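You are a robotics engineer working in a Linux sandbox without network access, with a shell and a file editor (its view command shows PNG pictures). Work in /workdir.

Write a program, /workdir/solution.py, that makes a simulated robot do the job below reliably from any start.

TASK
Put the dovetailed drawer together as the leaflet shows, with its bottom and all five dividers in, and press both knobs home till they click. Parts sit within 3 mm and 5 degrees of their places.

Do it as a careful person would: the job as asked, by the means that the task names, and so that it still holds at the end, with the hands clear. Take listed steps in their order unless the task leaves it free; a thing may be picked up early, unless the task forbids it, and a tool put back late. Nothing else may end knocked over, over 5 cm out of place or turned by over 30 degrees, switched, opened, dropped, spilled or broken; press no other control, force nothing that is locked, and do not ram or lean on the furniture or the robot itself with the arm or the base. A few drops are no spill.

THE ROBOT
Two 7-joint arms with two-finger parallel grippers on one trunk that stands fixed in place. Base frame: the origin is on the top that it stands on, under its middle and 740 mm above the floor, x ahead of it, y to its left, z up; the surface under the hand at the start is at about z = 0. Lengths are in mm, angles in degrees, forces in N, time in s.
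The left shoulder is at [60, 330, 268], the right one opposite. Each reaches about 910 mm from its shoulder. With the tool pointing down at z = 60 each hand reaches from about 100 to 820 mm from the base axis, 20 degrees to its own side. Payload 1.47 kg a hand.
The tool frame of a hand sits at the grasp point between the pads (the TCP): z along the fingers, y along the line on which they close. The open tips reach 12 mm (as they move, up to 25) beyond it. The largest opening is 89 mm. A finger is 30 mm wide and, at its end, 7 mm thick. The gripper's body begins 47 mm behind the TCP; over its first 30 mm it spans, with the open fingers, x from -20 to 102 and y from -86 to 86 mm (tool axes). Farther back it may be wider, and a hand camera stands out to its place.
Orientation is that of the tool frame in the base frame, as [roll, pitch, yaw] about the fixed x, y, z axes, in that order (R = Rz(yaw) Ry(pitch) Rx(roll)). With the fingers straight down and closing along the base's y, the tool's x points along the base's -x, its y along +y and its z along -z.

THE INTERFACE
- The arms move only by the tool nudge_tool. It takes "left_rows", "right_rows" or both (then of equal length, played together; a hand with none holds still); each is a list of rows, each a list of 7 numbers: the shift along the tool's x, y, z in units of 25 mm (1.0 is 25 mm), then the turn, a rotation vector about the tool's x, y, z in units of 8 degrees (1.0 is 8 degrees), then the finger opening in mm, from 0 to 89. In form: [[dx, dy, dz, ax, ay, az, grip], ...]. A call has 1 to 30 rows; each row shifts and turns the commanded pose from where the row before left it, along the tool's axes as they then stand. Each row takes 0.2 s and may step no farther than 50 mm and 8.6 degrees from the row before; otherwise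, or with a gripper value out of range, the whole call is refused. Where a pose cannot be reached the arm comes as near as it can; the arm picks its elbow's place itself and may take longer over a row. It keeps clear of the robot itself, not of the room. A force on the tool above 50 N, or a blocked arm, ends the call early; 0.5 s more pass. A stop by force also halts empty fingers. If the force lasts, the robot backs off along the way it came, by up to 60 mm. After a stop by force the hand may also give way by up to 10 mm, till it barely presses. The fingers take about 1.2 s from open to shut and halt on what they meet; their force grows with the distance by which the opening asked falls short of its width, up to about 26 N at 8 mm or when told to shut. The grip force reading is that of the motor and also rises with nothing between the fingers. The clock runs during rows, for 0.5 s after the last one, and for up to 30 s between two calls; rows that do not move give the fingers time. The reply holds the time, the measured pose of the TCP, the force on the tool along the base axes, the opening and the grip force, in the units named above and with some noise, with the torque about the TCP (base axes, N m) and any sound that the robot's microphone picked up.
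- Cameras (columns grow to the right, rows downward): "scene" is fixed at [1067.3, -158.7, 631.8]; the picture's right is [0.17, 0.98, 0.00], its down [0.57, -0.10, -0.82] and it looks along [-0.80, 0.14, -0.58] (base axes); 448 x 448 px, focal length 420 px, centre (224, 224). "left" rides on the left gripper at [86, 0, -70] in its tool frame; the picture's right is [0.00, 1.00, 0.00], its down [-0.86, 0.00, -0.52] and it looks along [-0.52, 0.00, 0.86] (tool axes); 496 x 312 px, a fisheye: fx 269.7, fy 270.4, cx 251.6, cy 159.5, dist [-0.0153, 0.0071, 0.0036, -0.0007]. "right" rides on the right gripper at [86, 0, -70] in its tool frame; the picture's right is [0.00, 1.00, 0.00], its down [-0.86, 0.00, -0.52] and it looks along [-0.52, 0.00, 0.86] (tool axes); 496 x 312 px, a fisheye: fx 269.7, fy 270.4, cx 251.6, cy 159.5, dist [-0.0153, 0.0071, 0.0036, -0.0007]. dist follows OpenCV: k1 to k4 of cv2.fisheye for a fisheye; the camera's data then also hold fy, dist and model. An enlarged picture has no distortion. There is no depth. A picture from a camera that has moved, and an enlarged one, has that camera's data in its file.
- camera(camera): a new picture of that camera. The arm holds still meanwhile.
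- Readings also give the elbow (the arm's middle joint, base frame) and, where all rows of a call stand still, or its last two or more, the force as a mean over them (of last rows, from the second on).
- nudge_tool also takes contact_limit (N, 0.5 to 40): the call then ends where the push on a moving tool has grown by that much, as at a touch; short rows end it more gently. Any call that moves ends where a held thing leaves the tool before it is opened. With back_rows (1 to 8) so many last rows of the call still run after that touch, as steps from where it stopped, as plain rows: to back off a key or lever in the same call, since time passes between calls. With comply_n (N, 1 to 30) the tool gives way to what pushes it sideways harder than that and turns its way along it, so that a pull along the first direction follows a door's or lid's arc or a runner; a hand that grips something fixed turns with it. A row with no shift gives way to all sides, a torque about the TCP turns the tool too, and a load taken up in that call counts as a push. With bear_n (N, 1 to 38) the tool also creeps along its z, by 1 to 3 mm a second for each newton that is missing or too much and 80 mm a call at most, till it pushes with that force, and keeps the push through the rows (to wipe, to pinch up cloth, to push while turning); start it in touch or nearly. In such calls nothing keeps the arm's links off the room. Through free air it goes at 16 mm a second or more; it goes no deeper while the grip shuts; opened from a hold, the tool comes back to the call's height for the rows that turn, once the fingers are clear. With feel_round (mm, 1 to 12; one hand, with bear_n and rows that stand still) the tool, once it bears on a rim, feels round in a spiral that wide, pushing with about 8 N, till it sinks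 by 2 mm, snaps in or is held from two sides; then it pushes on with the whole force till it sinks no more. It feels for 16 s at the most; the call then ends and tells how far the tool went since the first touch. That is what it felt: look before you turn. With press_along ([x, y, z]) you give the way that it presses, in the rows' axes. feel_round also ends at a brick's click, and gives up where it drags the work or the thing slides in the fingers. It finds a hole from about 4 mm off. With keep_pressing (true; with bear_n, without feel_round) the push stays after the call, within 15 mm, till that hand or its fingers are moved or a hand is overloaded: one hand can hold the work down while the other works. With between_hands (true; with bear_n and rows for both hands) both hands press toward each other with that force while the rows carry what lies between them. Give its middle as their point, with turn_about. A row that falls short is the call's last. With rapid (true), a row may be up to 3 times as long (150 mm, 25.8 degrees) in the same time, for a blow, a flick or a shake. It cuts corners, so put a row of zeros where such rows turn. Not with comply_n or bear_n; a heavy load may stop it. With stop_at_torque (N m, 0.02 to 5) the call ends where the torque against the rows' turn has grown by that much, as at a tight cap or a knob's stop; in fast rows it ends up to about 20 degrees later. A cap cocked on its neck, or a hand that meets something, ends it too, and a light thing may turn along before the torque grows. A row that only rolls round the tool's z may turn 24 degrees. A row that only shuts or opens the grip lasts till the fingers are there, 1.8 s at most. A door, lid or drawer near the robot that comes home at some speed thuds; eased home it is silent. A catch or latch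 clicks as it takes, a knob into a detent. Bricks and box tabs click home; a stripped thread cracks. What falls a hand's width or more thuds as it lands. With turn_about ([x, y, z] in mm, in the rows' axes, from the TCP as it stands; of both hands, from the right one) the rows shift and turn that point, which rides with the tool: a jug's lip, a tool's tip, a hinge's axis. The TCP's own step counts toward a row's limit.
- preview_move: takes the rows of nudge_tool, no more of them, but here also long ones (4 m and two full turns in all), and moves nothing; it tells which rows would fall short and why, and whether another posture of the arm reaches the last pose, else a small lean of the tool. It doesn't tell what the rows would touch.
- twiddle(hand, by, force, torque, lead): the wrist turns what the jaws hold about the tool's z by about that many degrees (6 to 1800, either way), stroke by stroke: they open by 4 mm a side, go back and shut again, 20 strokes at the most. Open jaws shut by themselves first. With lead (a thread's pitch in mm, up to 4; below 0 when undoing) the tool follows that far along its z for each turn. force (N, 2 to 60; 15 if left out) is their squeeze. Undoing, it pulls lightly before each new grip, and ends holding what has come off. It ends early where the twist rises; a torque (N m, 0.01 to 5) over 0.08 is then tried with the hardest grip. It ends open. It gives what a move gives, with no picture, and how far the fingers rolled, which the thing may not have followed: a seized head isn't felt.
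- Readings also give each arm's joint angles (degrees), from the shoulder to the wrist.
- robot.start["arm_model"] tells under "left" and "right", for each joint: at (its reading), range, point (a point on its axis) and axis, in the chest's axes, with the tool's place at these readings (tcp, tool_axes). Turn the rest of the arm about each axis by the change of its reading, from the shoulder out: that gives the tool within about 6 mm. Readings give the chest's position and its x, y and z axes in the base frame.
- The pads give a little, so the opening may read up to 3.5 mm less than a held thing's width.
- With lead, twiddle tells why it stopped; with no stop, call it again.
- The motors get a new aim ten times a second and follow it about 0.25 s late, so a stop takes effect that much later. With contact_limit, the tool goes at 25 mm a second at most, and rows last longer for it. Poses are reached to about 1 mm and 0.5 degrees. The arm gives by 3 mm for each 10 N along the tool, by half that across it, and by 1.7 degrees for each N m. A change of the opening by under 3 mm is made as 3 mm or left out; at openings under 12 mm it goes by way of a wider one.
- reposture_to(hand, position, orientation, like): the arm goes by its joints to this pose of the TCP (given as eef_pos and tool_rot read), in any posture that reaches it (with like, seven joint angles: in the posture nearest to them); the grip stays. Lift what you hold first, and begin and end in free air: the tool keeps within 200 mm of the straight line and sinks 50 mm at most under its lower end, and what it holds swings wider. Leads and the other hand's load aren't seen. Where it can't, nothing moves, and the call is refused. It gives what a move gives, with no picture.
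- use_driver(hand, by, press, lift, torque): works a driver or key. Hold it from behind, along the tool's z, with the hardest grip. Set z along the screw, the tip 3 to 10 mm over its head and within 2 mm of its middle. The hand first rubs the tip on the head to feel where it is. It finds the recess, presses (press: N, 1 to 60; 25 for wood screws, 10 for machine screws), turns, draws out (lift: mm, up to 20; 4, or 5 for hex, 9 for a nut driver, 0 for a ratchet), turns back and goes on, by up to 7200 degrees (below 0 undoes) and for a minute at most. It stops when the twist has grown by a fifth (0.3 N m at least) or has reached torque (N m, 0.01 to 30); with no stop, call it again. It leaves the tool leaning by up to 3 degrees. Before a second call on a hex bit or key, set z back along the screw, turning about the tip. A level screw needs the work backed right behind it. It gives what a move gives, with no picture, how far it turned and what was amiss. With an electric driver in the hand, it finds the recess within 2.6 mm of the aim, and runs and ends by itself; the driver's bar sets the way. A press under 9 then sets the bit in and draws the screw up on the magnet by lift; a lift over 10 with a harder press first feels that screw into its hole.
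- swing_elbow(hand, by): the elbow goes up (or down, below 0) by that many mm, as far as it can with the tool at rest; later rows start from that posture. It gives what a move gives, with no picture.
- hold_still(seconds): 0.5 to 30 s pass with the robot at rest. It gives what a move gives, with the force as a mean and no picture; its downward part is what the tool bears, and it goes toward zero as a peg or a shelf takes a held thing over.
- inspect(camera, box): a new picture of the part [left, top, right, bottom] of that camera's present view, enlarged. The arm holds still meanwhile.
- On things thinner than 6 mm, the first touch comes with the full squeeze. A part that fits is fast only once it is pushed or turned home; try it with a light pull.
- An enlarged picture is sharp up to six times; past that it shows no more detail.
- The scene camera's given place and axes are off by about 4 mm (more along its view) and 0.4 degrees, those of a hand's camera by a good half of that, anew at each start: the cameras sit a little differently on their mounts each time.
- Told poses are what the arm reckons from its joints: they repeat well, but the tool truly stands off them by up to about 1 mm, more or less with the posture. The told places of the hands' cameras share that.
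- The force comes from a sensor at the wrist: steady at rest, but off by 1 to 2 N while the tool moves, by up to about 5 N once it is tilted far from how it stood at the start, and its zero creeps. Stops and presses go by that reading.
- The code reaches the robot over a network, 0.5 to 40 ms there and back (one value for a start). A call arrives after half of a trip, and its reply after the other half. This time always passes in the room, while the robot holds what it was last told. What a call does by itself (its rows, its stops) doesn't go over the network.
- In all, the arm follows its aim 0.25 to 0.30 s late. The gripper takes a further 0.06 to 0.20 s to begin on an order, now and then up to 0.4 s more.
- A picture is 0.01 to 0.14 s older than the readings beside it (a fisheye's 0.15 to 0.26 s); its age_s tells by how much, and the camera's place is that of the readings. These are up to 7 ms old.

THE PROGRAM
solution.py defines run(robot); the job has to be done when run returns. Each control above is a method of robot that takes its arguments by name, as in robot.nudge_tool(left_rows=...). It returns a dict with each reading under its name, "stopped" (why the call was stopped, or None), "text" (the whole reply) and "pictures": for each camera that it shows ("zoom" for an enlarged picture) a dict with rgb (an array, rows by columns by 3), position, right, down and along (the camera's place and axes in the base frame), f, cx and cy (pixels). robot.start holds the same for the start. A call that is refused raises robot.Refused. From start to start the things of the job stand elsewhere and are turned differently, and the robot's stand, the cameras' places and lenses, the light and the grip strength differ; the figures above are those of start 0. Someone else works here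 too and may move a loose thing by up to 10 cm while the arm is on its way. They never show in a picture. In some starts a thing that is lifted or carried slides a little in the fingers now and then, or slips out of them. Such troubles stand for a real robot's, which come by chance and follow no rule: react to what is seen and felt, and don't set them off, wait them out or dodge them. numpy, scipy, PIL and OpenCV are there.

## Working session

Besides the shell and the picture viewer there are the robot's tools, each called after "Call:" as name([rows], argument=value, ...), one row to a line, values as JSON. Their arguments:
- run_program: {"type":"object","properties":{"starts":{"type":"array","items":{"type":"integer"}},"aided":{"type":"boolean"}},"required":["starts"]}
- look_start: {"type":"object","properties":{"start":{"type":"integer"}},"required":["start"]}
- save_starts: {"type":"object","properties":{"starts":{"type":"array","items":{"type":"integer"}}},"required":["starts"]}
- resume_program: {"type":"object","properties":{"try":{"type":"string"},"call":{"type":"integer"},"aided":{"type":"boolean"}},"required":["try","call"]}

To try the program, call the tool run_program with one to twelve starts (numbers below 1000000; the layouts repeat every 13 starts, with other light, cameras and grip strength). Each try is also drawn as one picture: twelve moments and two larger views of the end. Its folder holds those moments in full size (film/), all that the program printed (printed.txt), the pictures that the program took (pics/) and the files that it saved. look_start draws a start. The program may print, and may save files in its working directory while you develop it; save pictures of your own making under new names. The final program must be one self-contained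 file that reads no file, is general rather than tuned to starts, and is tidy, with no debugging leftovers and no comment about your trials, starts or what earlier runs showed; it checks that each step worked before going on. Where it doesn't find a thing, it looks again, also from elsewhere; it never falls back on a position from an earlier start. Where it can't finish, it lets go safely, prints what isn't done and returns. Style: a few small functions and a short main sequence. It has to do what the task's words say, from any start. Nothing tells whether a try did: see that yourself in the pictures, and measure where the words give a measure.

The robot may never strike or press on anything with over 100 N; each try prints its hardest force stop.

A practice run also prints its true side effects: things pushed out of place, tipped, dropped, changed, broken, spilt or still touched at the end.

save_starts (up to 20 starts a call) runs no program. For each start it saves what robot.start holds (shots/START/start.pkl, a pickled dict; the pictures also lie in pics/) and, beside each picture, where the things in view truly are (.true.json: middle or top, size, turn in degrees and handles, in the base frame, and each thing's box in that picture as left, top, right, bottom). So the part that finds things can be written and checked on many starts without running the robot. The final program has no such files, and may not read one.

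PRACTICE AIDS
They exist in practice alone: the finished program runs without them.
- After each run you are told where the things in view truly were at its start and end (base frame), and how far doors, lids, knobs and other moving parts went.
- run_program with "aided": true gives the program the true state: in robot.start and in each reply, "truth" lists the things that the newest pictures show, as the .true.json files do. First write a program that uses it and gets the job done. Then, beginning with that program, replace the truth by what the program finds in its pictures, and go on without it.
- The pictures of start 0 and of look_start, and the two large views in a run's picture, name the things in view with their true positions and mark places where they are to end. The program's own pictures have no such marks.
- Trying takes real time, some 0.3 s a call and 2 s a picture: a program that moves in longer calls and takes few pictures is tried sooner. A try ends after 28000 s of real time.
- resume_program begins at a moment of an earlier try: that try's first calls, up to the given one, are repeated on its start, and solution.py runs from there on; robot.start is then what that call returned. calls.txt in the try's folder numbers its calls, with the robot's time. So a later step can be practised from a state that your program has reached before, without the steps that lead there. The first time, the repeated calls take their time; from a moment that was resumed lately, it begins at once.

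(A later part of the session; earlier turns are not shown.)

View /workdir/pics/m.png

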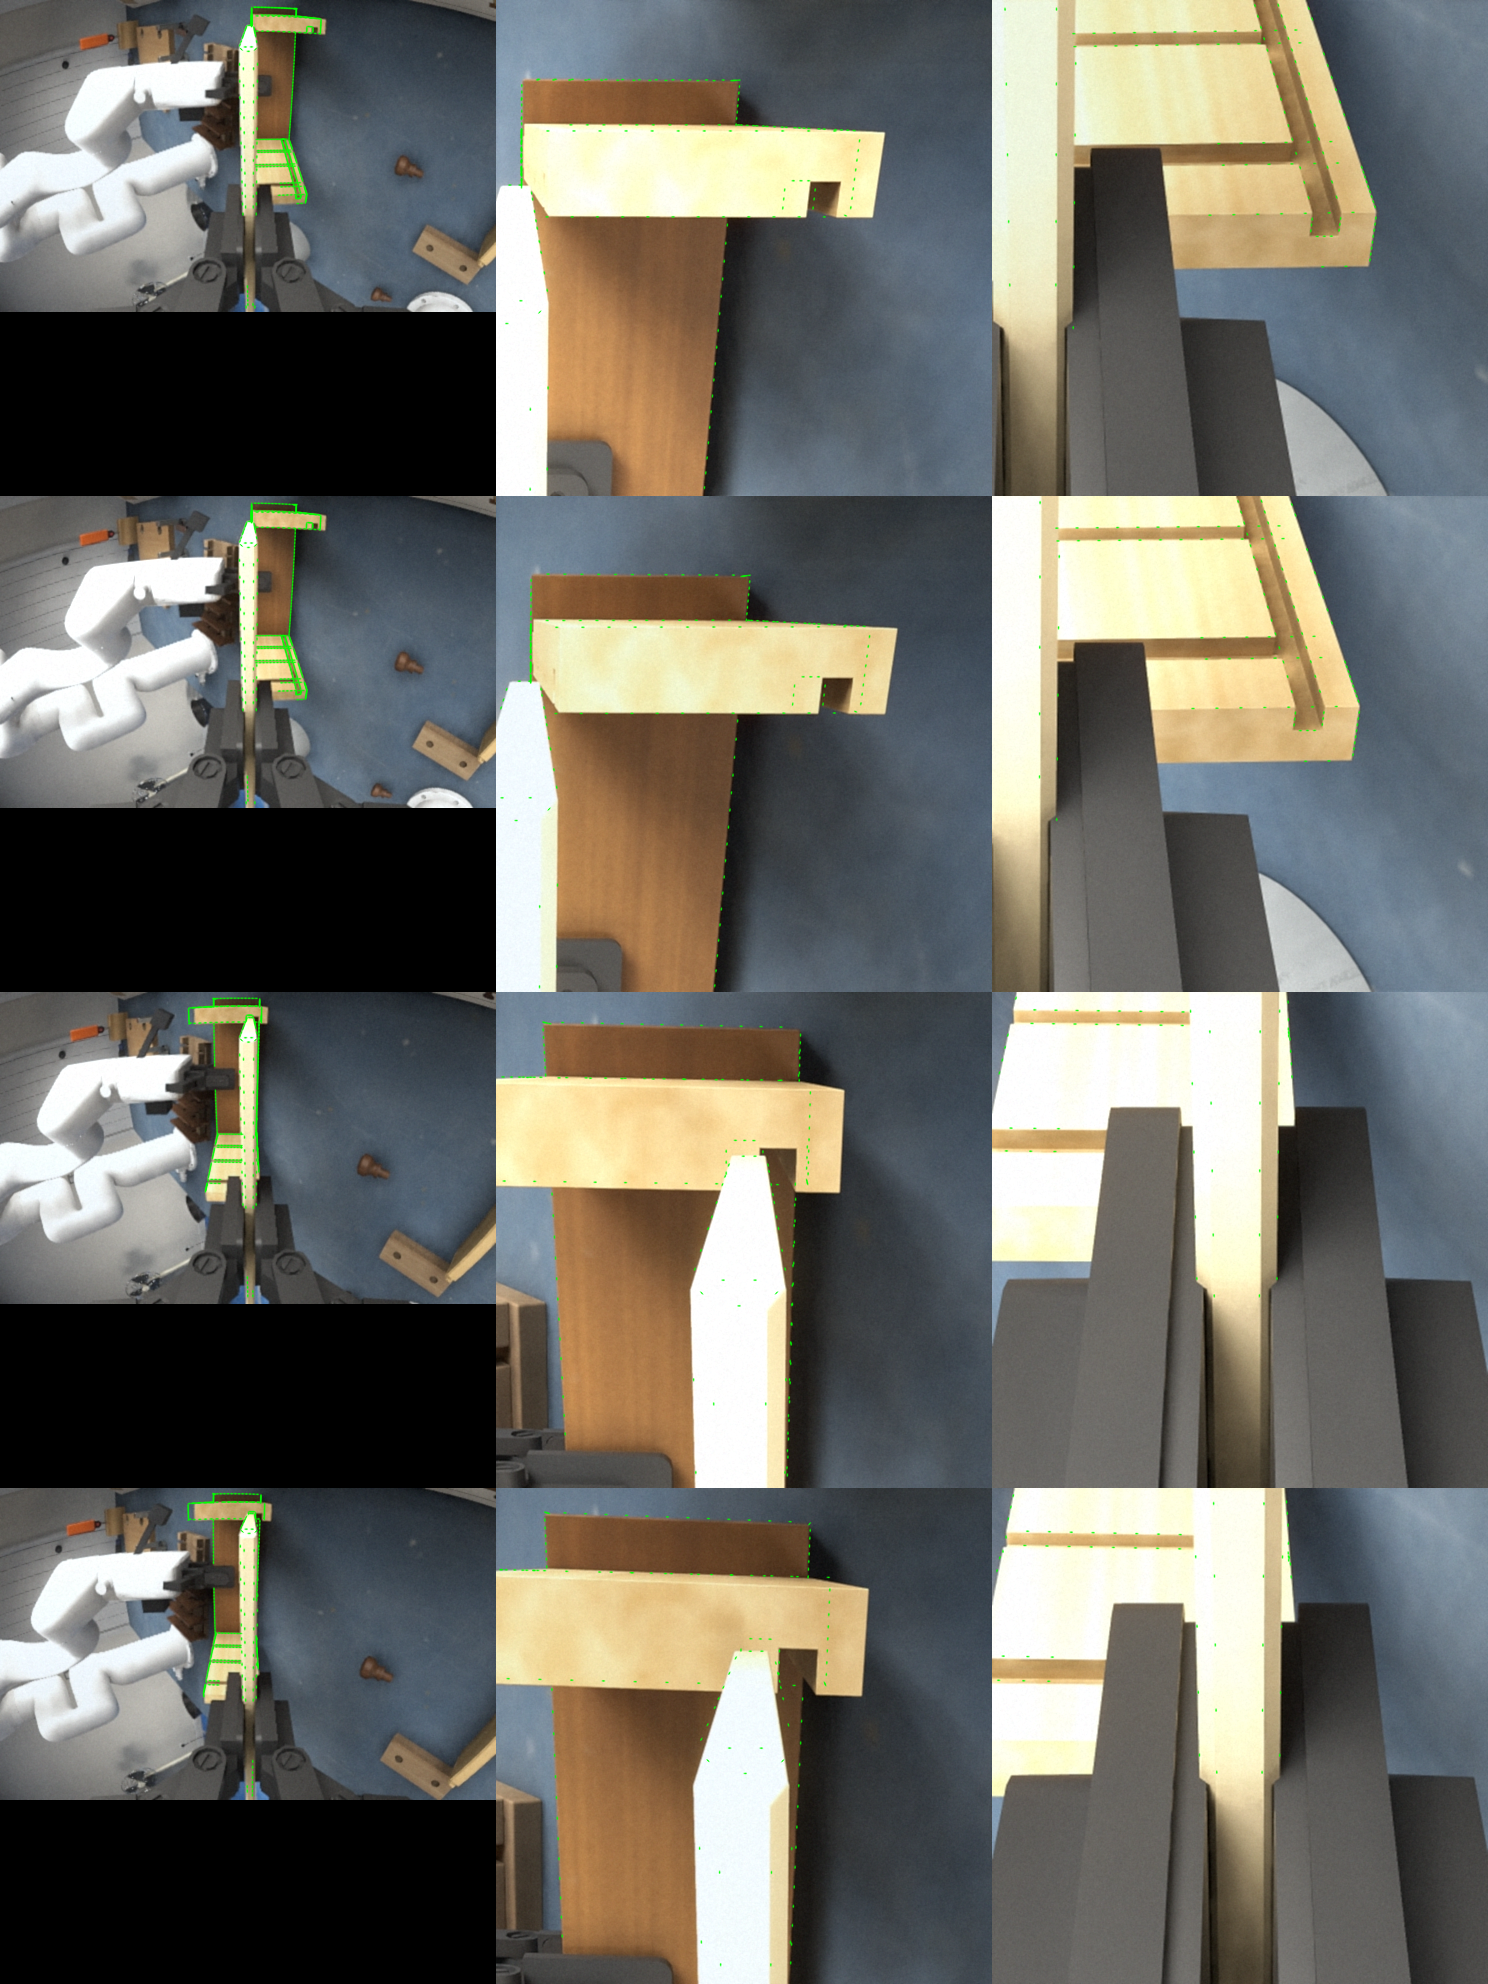

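```bash
cd /workdir; wc -l src/*.py; ls runs | tail -15; cat build.py
```

```text
   66 src/a_geom.py
  147 src/b_parts.py
  226 src/c_vision.py
   61 src/d_chain.py
  262 src/e_arm.py
   55 src/f_ground.py
  124 src/g_cell.py
  134 src/h_find.py
  217 src/i_job.py
  120 src/j_hands.py
  221 src/k_fit.py
  253 src/l_steps.py
 1886 total
039_start97
039_start98
039_start99
040_start107
040_start108
040_start109
040_start110
040_start111
040_start112
040_start113
040_start114
040_start115
040_start116
040_start117
040_start118
"""build.py [harness | run:call]: concatenates src/*.py (and dev harnesses) into solution.py"""
import glob,sys
s=''.join(open(f).read() for f in sorted(glob.glob('/workdir/src/[a-z]_*.py')))
for h in sys.argv[1:]: s+='\n'+(f'RESUME={h.split(":")[0]!r},{h.split(":")[1]}' if ':' in h else open(f'/workdir/dev/{h}.py').read())
open('/workdir/solution.py','w').write(s.rstrip()+'\n')
```

```bash
cd /workdir; cat src/a_geom.py src/b_parts.py src/c_vision.py
```

```text
from collections import namedtuple
from contextlib import contextmanager
from itertools import product

import cv2
import numpy as np
from scipy import ndimage
from scipy.sparse.csgraph import dijkstra
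from scipy.spatial.transform import Rotation

inv = np.linalg.inv
norm = np.linalg.norm


class Trouble(Exception):
    """A step did not work."""


# ---------------------------------------------------------------- poses (4 x 4, mm and degrees)

def pose(x=0.0, y=0.0, z=0.0, rx=0.0, ry=0.0, rz=0.0):
    T = np.eye(4)
    T[:3, :3] = Rotation.from_euler("xyz", [rx, ry, rz], degrees=True).as_matrix()
    T[:3, 3] = x, y, z
    return T


def apply(T, points):
    return np.asarray(points, float) @ T[:3, :3].T + T[:3, 3]


def raised(T, height):
    return pose(z=height) @ T


def turn_of(R):
    return Rotation.from_matrix(R).as_rotvec()


def yaw_of(T):
    return np.degrees(np.arctan2(T[1, 0], T[0, 0]))


def angles_of(T):
    pitch = np.degrees(np.arctan2(-T[2, 0], np.hypot(T[0, 0], T[1, 0])))
    rest = inv(pose(ry=pitch, rz=yaw_of(T))) @ T
    return [float(angle) for angle in (np.degrees(np.arctan2(rest[2, 1], rest[1, 1])), pitch, yaw_of(T))]


def gap(A, B):
    """Distance and angle between two poses."""
    return norm(A[:3, 3] - B[:3, 3]), np.degrees(norm(turn_of(A[:3, :3].T @ B[:3, :3])))


def between(A, B, step, turn):
    """Poses from A (left out) to B, no farther apart than step and turn."""
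    distance, angle = gap(A, B)
    n, spin = max(1, int(np.ceil(max(distance / step, angle / turn)))), turn_of(A[:3, :3].T @ B[:3, :3])
    poses = np.linspace(A, B, n + 1)
    poses[:, :3, :3] = A[:3, :3] @ Rotation.from_rotvec(np.linspace(0 * spin, spin, n + 1)).as_matrix()
    return list(poses[1:])


DOWN = pose(ry=180)  # the tool pointing down, its camera looking along x


# ---------------------------------------------------------------- the parts
# A board has x along it, y through it and z up, from the middle of its lower edge.

class Body:
    """A rigid thing: edges to see it by, boxes that it fills, and its pose on a parent body."""

    def __init__(self, name, size=None, edges=(), boxes=(), local=None, parent=None):
        self.name, self.size, self.parent = name, size, parent
        self.local = np.eye(4) if local is None else local
        self.pivot = np.eye(4)  # its pose in the axes in which it is likely to shift and turn
        self.middle = np.array([0, 0, size[2] / 2 if size else 0])
        self.boxes = np.reshape(boxes, (-1, 2, 3)).astype(float)
        self.points, self.tangents = np.zeros((0, 3)), np.zeros((0, 3))
        for a, b in np.array(edges, float):
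            n = int(norm(b - a) / (5 if norm(b - a) > 20 else 1.7))
            self.points = np.vstack([self.points, a + (np.arange(n)[:, None] + 1) / (n + 1) * (b - a)])
            self.tangents = np.vstack([self.tangents, np.tile((b - a) / norm(b - a), (n, 1))])

    def world(self, fixed=()):
        T = fixed[self] if self in fixed else self.local
        return T if self.parent is None else self.parent.world(fixed) @ T

    def attach(self, parent):
        """Ride on another body from now on, without moving."""
        self.local = self.world() if parent is None else inv(parent.world()) @ self.world()
        self.parent = parent

    def rides(self, other):
        return self is other or self.parent is not None and self.parent.rides(other)

    def holds(self, points, margin):
        """Whether one of these points (base frame) lies in the body."""
        local = apply(inv(self.world()), points)
        return ((local > self.boxes[0, 0] - margin) & (local < self.boxes[0, 1] + margin)).all(1).any()

    def corners(self):
        return np.array(list(product(*self.boxes[0].T)))

    def outline(self, eye):
        return self.points, self.tangents


class Knob(Body):
    """A turned knob: x along its axis toward the peg, from the middle of the head's band."""

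    PROFILE = np.array([(-7.5, 4), (-6.3, 8.5), (-3.6, 12.4), (3.4, 12.4), (9.6, 7.1), (12, 7), (15.2, 8.4), (17.5, 8.4),
                        (17.5, 4.85), (27.5, 4.85), (29.5, 3.6)])
    LYING = pose(z=12.9, ry=15.5)

    def __init__(self):
        super().__init__("knob", (59, 25, 25), boxes=[((-5, -8, -8), (4, 8, 8)), ((4, -3, -3), (29, 3, 3))])
        self.pivot, self.middle, self.pressed = self.LYING, np.zeros(3), False
        self.points = np.repeat([(-4.0, 0, 0), (12, 0, 0), (27, 0, 0)], 7, axis=0)

    def outline(self, eye):
        """The silhouette as it appears from the eye: of its cones and rims, the points whose rays only graze it."""
        ring = lambda x, r, angle: np.stack(np.broadcast_arrays(x, r * np.cos(angle), r * np.sin(angle)), -1).reshape(-1, 3)
        a, b = self.PROFILE[:-1], self.PROFILE[1:]
        along, radius = np.vstack([a + s * (b - a) for s in (0.2, 0.5, 0.8)]).T
        dx, dr = np.tile((b - a) / norm(b - a, axis=1)[:, None], (3, 1)).T
        lean = (radius * dx + dr * (eye[0] - along)) / (np.hypot(*eye[1:]) * dx + 1e-9)
        angle = np.arctan2(eye[2], eye[1]) + np.outer([1, -1], np.arccos(np.clip(lean, -1, 1)))
        around = np.linspace(0, 2 * np.pi, 36, endpoint=False)[:, None]
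        points = np.vstack([ring(along, radius, angle), ring(*self.PROFILE.T, around)])
        tangents = np.vstack([ring(dx, dr, angle), ring(0, np.ones(len(self.PROFILE)), around + np.pi / 2)])
        rays = points[:, None] + np.arange(-35, 35, 0.5)[:, None] * ((points - eye) / norm(points - eye, axis=1)[:, None])[:, None]
        depth = np.interp(rays[..., 0], *self.PROFILE.T, left=0, right=0) - norm(rays[..., 1:], axis=2)
        keep = depth.max(1) < 0.06
        return points[keep], tangents[keep]


def loop(points):
    return list(zip(points, points[1:] + points[:1]))


def loft(*levels):
    """The edges of a solid that passes through these (z, outline) levels."""
    rings = [[(x, y, z) for x, y in outline] for z, outline in levels]
    return [edge for ring in rings for edge in loop(ring)] + [edge for a, b in zip(rings, rings[1:]) for edge in zip(a, b)]


def oblong(x, y):
    return [(-x, y), (x, y), (x, -y), (-x, -y)]


def tail(shoulder, end, neck, width):
    return [(shoulder, -neck / 2), (end, -width / 2), (end, width / 2), (shoulder, neck / 2)]


def notch(middle, face, mouth, root, depth):
    """A cut into a face, going toward +x."""
    floor = face - np.sign(face) * depth
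    return [(middle - mouth / 2, face), (middle - root / 2, floor), (middle + root / 2, floor), (middle + mouth / 2, face)]


def make_front():
    sockets = notch(-SIDE_X, 9, 8, 11.8, 8.2) + notch(SIDE_X, 9, 8, 11.8, 8.2)
    outline = [(-116, 9)] + sockets + [(116, 9), (116, -9), (-116, -9)]
    holes = [edge for x in (-HOLE_X, HOLE_X) for edge in
             loop([(x + 5.4 * np.cos(a), -9, HOLE_Z + 5.4 * np.sin(a)) for a in np.arange(8) * np.pi / 4])]
    return Body("front", (232, 18, 62), loft((0, outline), (62, outline)) + holes, [((-116, -9, 0), (116, 9, 62))])


def make_side(name, inner):
    """The tail points to -x; inner is the sign of y on the face with the slots and the groove."""
    y, root = 7 * inner, inner
    cuts = sum((notch(s - SIDE_Y, y, 5.6, 5.6, 3.3) for s in LONG_Y), []) + notch(BACK_Y - SIDE_Y, y, 7.5, 10.3, 6.2)
    outline, full = [(-68, y)] + cuts + [(76, y), (76, -y), (-68, -y)], tail(-68, -76, 7.6, 11.5)
    groove = [(76, y, 7.1), (76, root, 7.1), (76, root, 12.8), (76, y, 12.8), (-68, y, 12.8), (-68, y, 7.1)]
    edges = loft((0, outline), (62, outline)) + loop(groove) + loft((0, tail(-68, -74, 4.6, 7.6)), (8, full), (62, full))
    return Body(name, (152, 14, 62), edges, [((-68, -7, 0), (76, 7, 62)), ((-75.5, -4.5, 5), (-67, 4.5, 62))])


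def make_back():
    edges = loft((0, oblong(89.5, 4.7)), (1.3, oblong(90.8, 6)), (48.7, oblong(90.8, 6)), (50, oblong(89.5, 4.7)))
    for s in (-1, 1):
        thin, full = tail(90.8 * s, 94.5 * s, 4, 5.6), tail(90.8 * s, 96.5 * s, 7, 9.8)
        edges += loft((0, thin), (5, full), (45, full), (50, thin))
    return Body("back", (193, 12, 50), edges, [((-90.8, -6, 1), (90.8, 6, 49)), ((-96.5, -4.3, 5), (96.5, 4.3, 45))])


def make_sheet(name, length, height, bevels, slots=(), slot_z=0):
    """A 5 mm board with bevels at its lower and upper edge, and 20 mm slots that open at slot_z."""
    x, (low, high) = length / 2, bevels
    levels = {0: low, low: 0, height - high: 0, height: high}
    edges = loft(*[(z, oblong(x - inset, 2.5 - inset)) for z, inset in levels.items()])
    for wall in [s + d for s in slots for d in (-2.85, 2.85)]:
        edges += loop([(wall, -2.5, slot_z), (wall, 2.5, slot_z), (wall, 2.5, 20), (wall, -2.5, 20)])
    return Body(name, (length, 5, height), edges, [((-x, -2.5, low / 2), (x, 2.5, height - high / 2))])


def make_rack():
    """The rack, with y toward its far end, and the sheets that stand in it: the bottom, then the dividers."""
    rack = Body("rack", (92, 216, 26), boxes=[((-46, -108, 0), (46, 108, 26))])
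    sheets = [make_sheet("bottom", 193, 143, (1.1, 1.1))]
    sheets += [make_sheet("long divider", 188, 40, (1.1, 0), SHORT_X, 40) for _ in LONG_Y]
    sheets += [make_sheet("short divider", 117, 40, (1.1, 0), np.subtract(LONG_Y, np.mean(LONG_Y)), 0) for _ in SHORT_X]
    for k, sheet in enumerate(sheets):
        sheet.parent, sheet.local = rack, pose(0, 90 - 36 * k, 12)
    return rack, sheets


# The drawer has x along its front, y to the rear and z up, from the foot of the front's inner face.
SIDE_X, SIDE_Y, BACK_Y, HOLE_X, HOLE_Z = 98, 68, 124, 48, 35
LONG_Y, SHORT_X = (39.3, 78.7), (-45.5, 0, 45.5)


# ---------------------------------------------------------------- seeing

def camera_pose(picture):
    T = pose(*picture["position"])
    T[:3, :3] = Rotation.from_matrix(np.transpose([picture[k] for k in ("right", "down", "along")])).as_matrix()
    return T


class View:
    """A picture, with the camera that took it and the poses that the hands had."""

    def __init__(self, picture, camera, hands):
        self.picture, self.camera, self.hands = picture, camera, hands
        r, g, b = np.log(cv2.GaussianBlur(picture["rgb"].astype(np.float32), (0, 0), 0.7) + 25).transpose(2, 0, 1)
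        self.tones = np.dstack([(r + 2 * g + b) / 4, 1.3 * (r - b)])

    def prepare(self, bodies, balls):
        """Make a wide view fit for searching: note the table's colour and mask the robot's own body."""
        r, _, b = np.log(cv2.GaussianBlur(self.picture["rgb"].astype(np.float32), (0, 0), 0.8) + 8).transpose(2, 0, 1)
        self.redness, own = r - b, self.covered(bodies, 3).astype(np.uint8)
        for centre, radius in balls:
            seen = apply(self.frame(), centre)
            if seen[2] > radius:
                size = self.picture["f"] * np.arcsin(radius / norm(seen))
                cv2.circle(own, self.project([centre])[0].astype(int).tolist(), int(size), 1, -1)
        self.own = own > 0
        counts, edges = np.histogram(self.redness[~self.own], 50, (-0.55, -0.05))
        self.camera.table_tones.append(edges[np.argmax(ndimage.gaussian_filter1d(counts, 3, mode="constant"))])
        return self

    def warmth(self):
        """How much redder than the table top each pixel is; NaN where the robot itself is in the way."""
        return np.where(self.own, np.nan, self.redness - np.median(self.camera.table_tones))

    def covered(self, bodies, margin):
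        """The pixels that the boxes of these bodies cover, grown by a margin (mm)."""
        mask, corners = np.zeros(self.tones.shape[:2], np.uint8), np.indices((2, 2, 2)).reshape(3, -1).T
        for body in bodies:
            for low, high in body.boxes + np.array([[-margin], [margin]]):
                long = np.arange(3) == np.argmax(high - low)
                for k in range(6):
                    piece = low + np.where(long, (corners + k) / 6, corners) * (high - low)
                    if apply(self.frame(body), piece)[:, 2].min() > 5:
                        cv2.fillConvexPoly(mask, cv2.convexHull(np.rint(self.project(piece, body)).astype(np.int32)), 1)
        return mask > 0

    def frame(self, body=None):
        """From the body's axes, or the base's, to the camera's."""
        T = inv(self.camera.world(self.hands))
        return T if body is None else T @ body.world(self.hands)

    def project(self, points, body=None):
        p, (x, y, z) = self.picture, apply(self.frame(body), points).T
        if p.get("model") == "fisheye":
            radius = np.hypot(x, y) + 1e-9
            angle = np.arctan2(radius, z)
            scale = angle * np.polyval([*p["dist"][::-1], 1], np.minimum(angle, 1.3) ** 2) / radius
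        else:
            scale = 1 / np.maximum(z, 1e-3)
        return np.stack([p["f"] * x * scale + p["cx"] - 0.5, p.get("fy", p["f"]) * y * scale + p["cy"] - 0.5], -1)

    def inside(self, pixels, margin=2):
        return ((pixels > margin) & (pixels < np.array(self.tones.shape[1::-1]) - 1 - margin)).all(-1)

    def hidden(self, points, bodies):
        """Which points (base frame) lie behind a box of these bodies."""
        eye, behind = self.camera.world(self.hands)[:3, 3], np.zeros(len(points), bool)
        for body in bodies:
            T = inv(body.world(self.hands))
            start = apply(T, eye)
            ray = apply(T, points) - start + 1e-9
            for low, high in body.boxes:
                t = (np.array([low + 0.3, high - 0.3])[:, None] - start) / ray
                behind |= np.maximum(t.min(0).max(1), 0) < np.minimum(t.max(0).min(1), 1)
        return behind


def sample(image, pixels, border=cv2.BORDER_REPLICATE):
    return cv2.remap(image, pixels.astype(np.float32), None, cv2.INTER_LINEAR, borderMode=border)


class Trace:
    """The visible edge points of one body in one view, and the contrast found across each of them."""

    OFFSETS = np.linspace(-1, 1, 61)

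    def __init__(self, view, body, bodies, reach):
        self.view, self.body = view, body
        eye = inv(view.frame(body))[:3, 3]
        points, tangents = body.outline(eye)
        pixels = view.project(points, body)
        along = view.project(points + tangents, body) - pixels
        per_mm = view.picture["f"] / norm(points - eye, axis=1)
        thinned = 0.03 + 0.5 * (np.arange(len(points)) * 0.618 % 1) ** 2  # an edge that is seen end on keeps few points
        keep = view.inside(pixels, 4) & (norm(along, axis=1) > thinned * per_mm)
        keep[keep] = ~view.hidden(apply(body.world(view.hands), points[keep]), bodies)
        self.points, self.pixels, self.per_mm = points[keep], pixels[keep], per_mm[keep]
        self.along = along[keep] / norm(along[keep], axis=1)[:, None]
        self.across = self.along[:, ::-1] * (1, -1)
        self.span = np.maximum(reach * self.per_mm, 2.5)

    def contrast(self):
        line = self.pixels[:, None] + (self.span[:, None] * self.OFFSETS)[..., None] * self.across[:, None]
        step = (np.maximum(self.span / 30, 0.7)[:, None] * self.across)[:, None]
        change = sum(sample(self.view.tones, line + side + step) - sample(self.view.tones, line + side - step)
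                     for side in (self.along[:, None], -self.along[:, None]))
        return norm(change, axis=2) * self.view.inside(line)

    def shift(self):
        """How far the points now lie from where they were traced, in spans."""
        return ((self.view.project(self.points, self.body) - self.pixels) * self.across).sum(1) / self.span


def vote(contrast, slopes, start):
    """The step of the unknowns that lays the most points on edges, by a random search."""
    moving = slopes.any(1)
    if not moving.any():
        return 0
    rng, rows, slopes = np.random.default_rng(0), np.arange(moving.sum()), slopes[moving]
    worth = np.pad(contrast[moving] / (contrast[moving] + 0.25), ((0, 0), (1, 1)))
    best = np.zeros(len(start))
    for spread in (1.5, 1, 1, 0.3):
        shape = (700, len(start))
        steps = best + rng.normal(size=shape) * spread * 0.1 ** rng.integers(0, 3, shape)
        steps[0] = best
        cells = np.clip(np.rint(steps @ slopes.T * 30).astype(int) + 31, 0, 62)
        best = steps[np.argmax(worth[rows, cells].mean(1) - 0.004 * ((steps + start) ** 2).sum(1))]
    return best


def settle(contrast, slopes, start, span, per_mm):
    """The step of the unknowns that best lays the points on the nearest strong edges."""
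    peak = np.argmax(contrast[:, 1:-1] * (contrast[:, 1:-1] >= np.maximum(contrast[:, 2:], contrast[:, :-2]))
                     * np.exp(-Trace.OFFSETS[1:-1] ** 2 * 1.5), 1) + 1
    strength, found = contrast[np.arange(len(peak)), peak], Trace.OFFSETS[peak] * span
    slopes, step = slopes * span[:, None], np.zeros(len(start))
    noise = np.hypot(0.5, 0.15 * per_mm)
    for width in (4, 2, 1.5, 1.5):
        weight = strength ** 2 / (strength ** 2 + 0.02) / (1 + ((found - slopes @ step) / noise / width) ** 2) ** 2
        pull = slopes.T * weight / noise ** 2 / 4
        step = np.linalg.solve(pull @ slopes + np.eye(len(start)), pull @ found - start)
    return step, (strength > 0.1) & (abs(found - slopes @ step) < 2 * noise)


def fit(views, bodies, free, search=0, shown=None):
    """Shift the free bodies till the edges of the shown ones lie on the pictures' edges.

    free gives for each body how unsure its six coordinates are; search is how far (mm) to look first.
    Returns for each shown body which of its visible edge points were found.
    """
    shown = shown or [b for b in bodies if any(b.rides(f) for f in free) and len(b.points)]
    origin = {b: b.local for b in free}
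    unsure = np.array(list(free.values()), float)

    def place(x):
        moves = unsure.copy()
        moves[unsure > 0] *= x
        for body, move in zip(free, moves):
            body.local = origin[body] @ inv(body.pivot) @ pose(*move) @ body.pivot

    x = np.zeros((unsure > 0).sum())
    for reach in ([search, search, search / 3] if search else []) + [2, 1.2, 0.8]:
        traces = [t for t in (Trace(v, b, bodies, reach) for v in views for b in shown) if len(t.points)]
        if not traces:
            return {b: np.zeros(0, bool) for b in shown}
        contrast, slopes = np.vstack([t.contrast() for t in traces]), []
        for nudge in 0.05 * np.eye(len(x)):
            place(x + nudge)
            slopes.append(np.hstack([t.shift() for t in traces]) / 0.05)
        if reach > 2:
            for mine in (np.nonzero(unsure)[0] == k for k in range(len(free))):
                x[mine] += vote(contrast, np.transpose(slopes)[:, mine], x[mine])
        else:
            step, found = settle(contrast, np.transpose(slopes), x, np.hstack([t.span for t in traces]),
                                 np.hstack([t.per_mm for t in traces]))
            x = x + step
        place(x)
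    owner = np.hstack([[shown.index(t.body)] * len(t.points) for t in traces])
    return {b: found[owner == i] for i, b in enumerate(shown)}


def share(found):
    return found.sum() / max(len(found), 20)


def weight(found):
    """The evidence for a fit: the edge points found against those missed."""
    return (found - 0.45).sum()


def untwist(views, bodies, part):
    """Find a part that has turned far between the fingers."""
    best, start = (0.7, part.local), part.local
    for angle in (7, -7, 14, -14, 21, -21, 28, -28, 35, -35, 42, -42):
        part.local = start @ inv(part.pivot) @ pose(ry=angle) @ part.pivot
        best = max(best, (share(fit(views, bodies, {part: (3, 1, 3, 0.3, 3, 0.3)}, 8)[part]), part.local), key=lambda b: b[0])
    part.local = best[1]


def refit(views, bodies, free, search, held=None, keys=()):
    """Take the best of three fits: from where the bodies should be, with a search, and with a wide one if a key body is seen badly.

    Returns the share of each body's edges that was found.
    """
    def place(poses):
        for body, local in zip(free, poses):
            body.local = local

    def better(best, found, handicap=0):
        result = sum(map(weight, found.values())) - handicap, found, [b.local for b in free]
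        place(before)
        return max(best, result, key=lambda entry: entry[0])

    before, best = [b.local for b in free], (-np.inf,)
    for reach in {0, search}:
        best = better(best, fit(views, bodies, free, reach))
    poor = [b for b, found in best[1].items() if b in (keys or free) and len(found) > 20 and share(found) < 0.7]
    if poor:
        if held in poor:
            untwist(views, bodies, held)
        fit(views, bodies, {b: np.multiply(free[b], 3 if any(p.rides(b) for p in poor) else 1) for b in free}, 12)
        best = better(best, fit(views, bodies, free, 3), 10)
    place(best[2])
    return {b: share(found) for b, found in best[1].items()}
```

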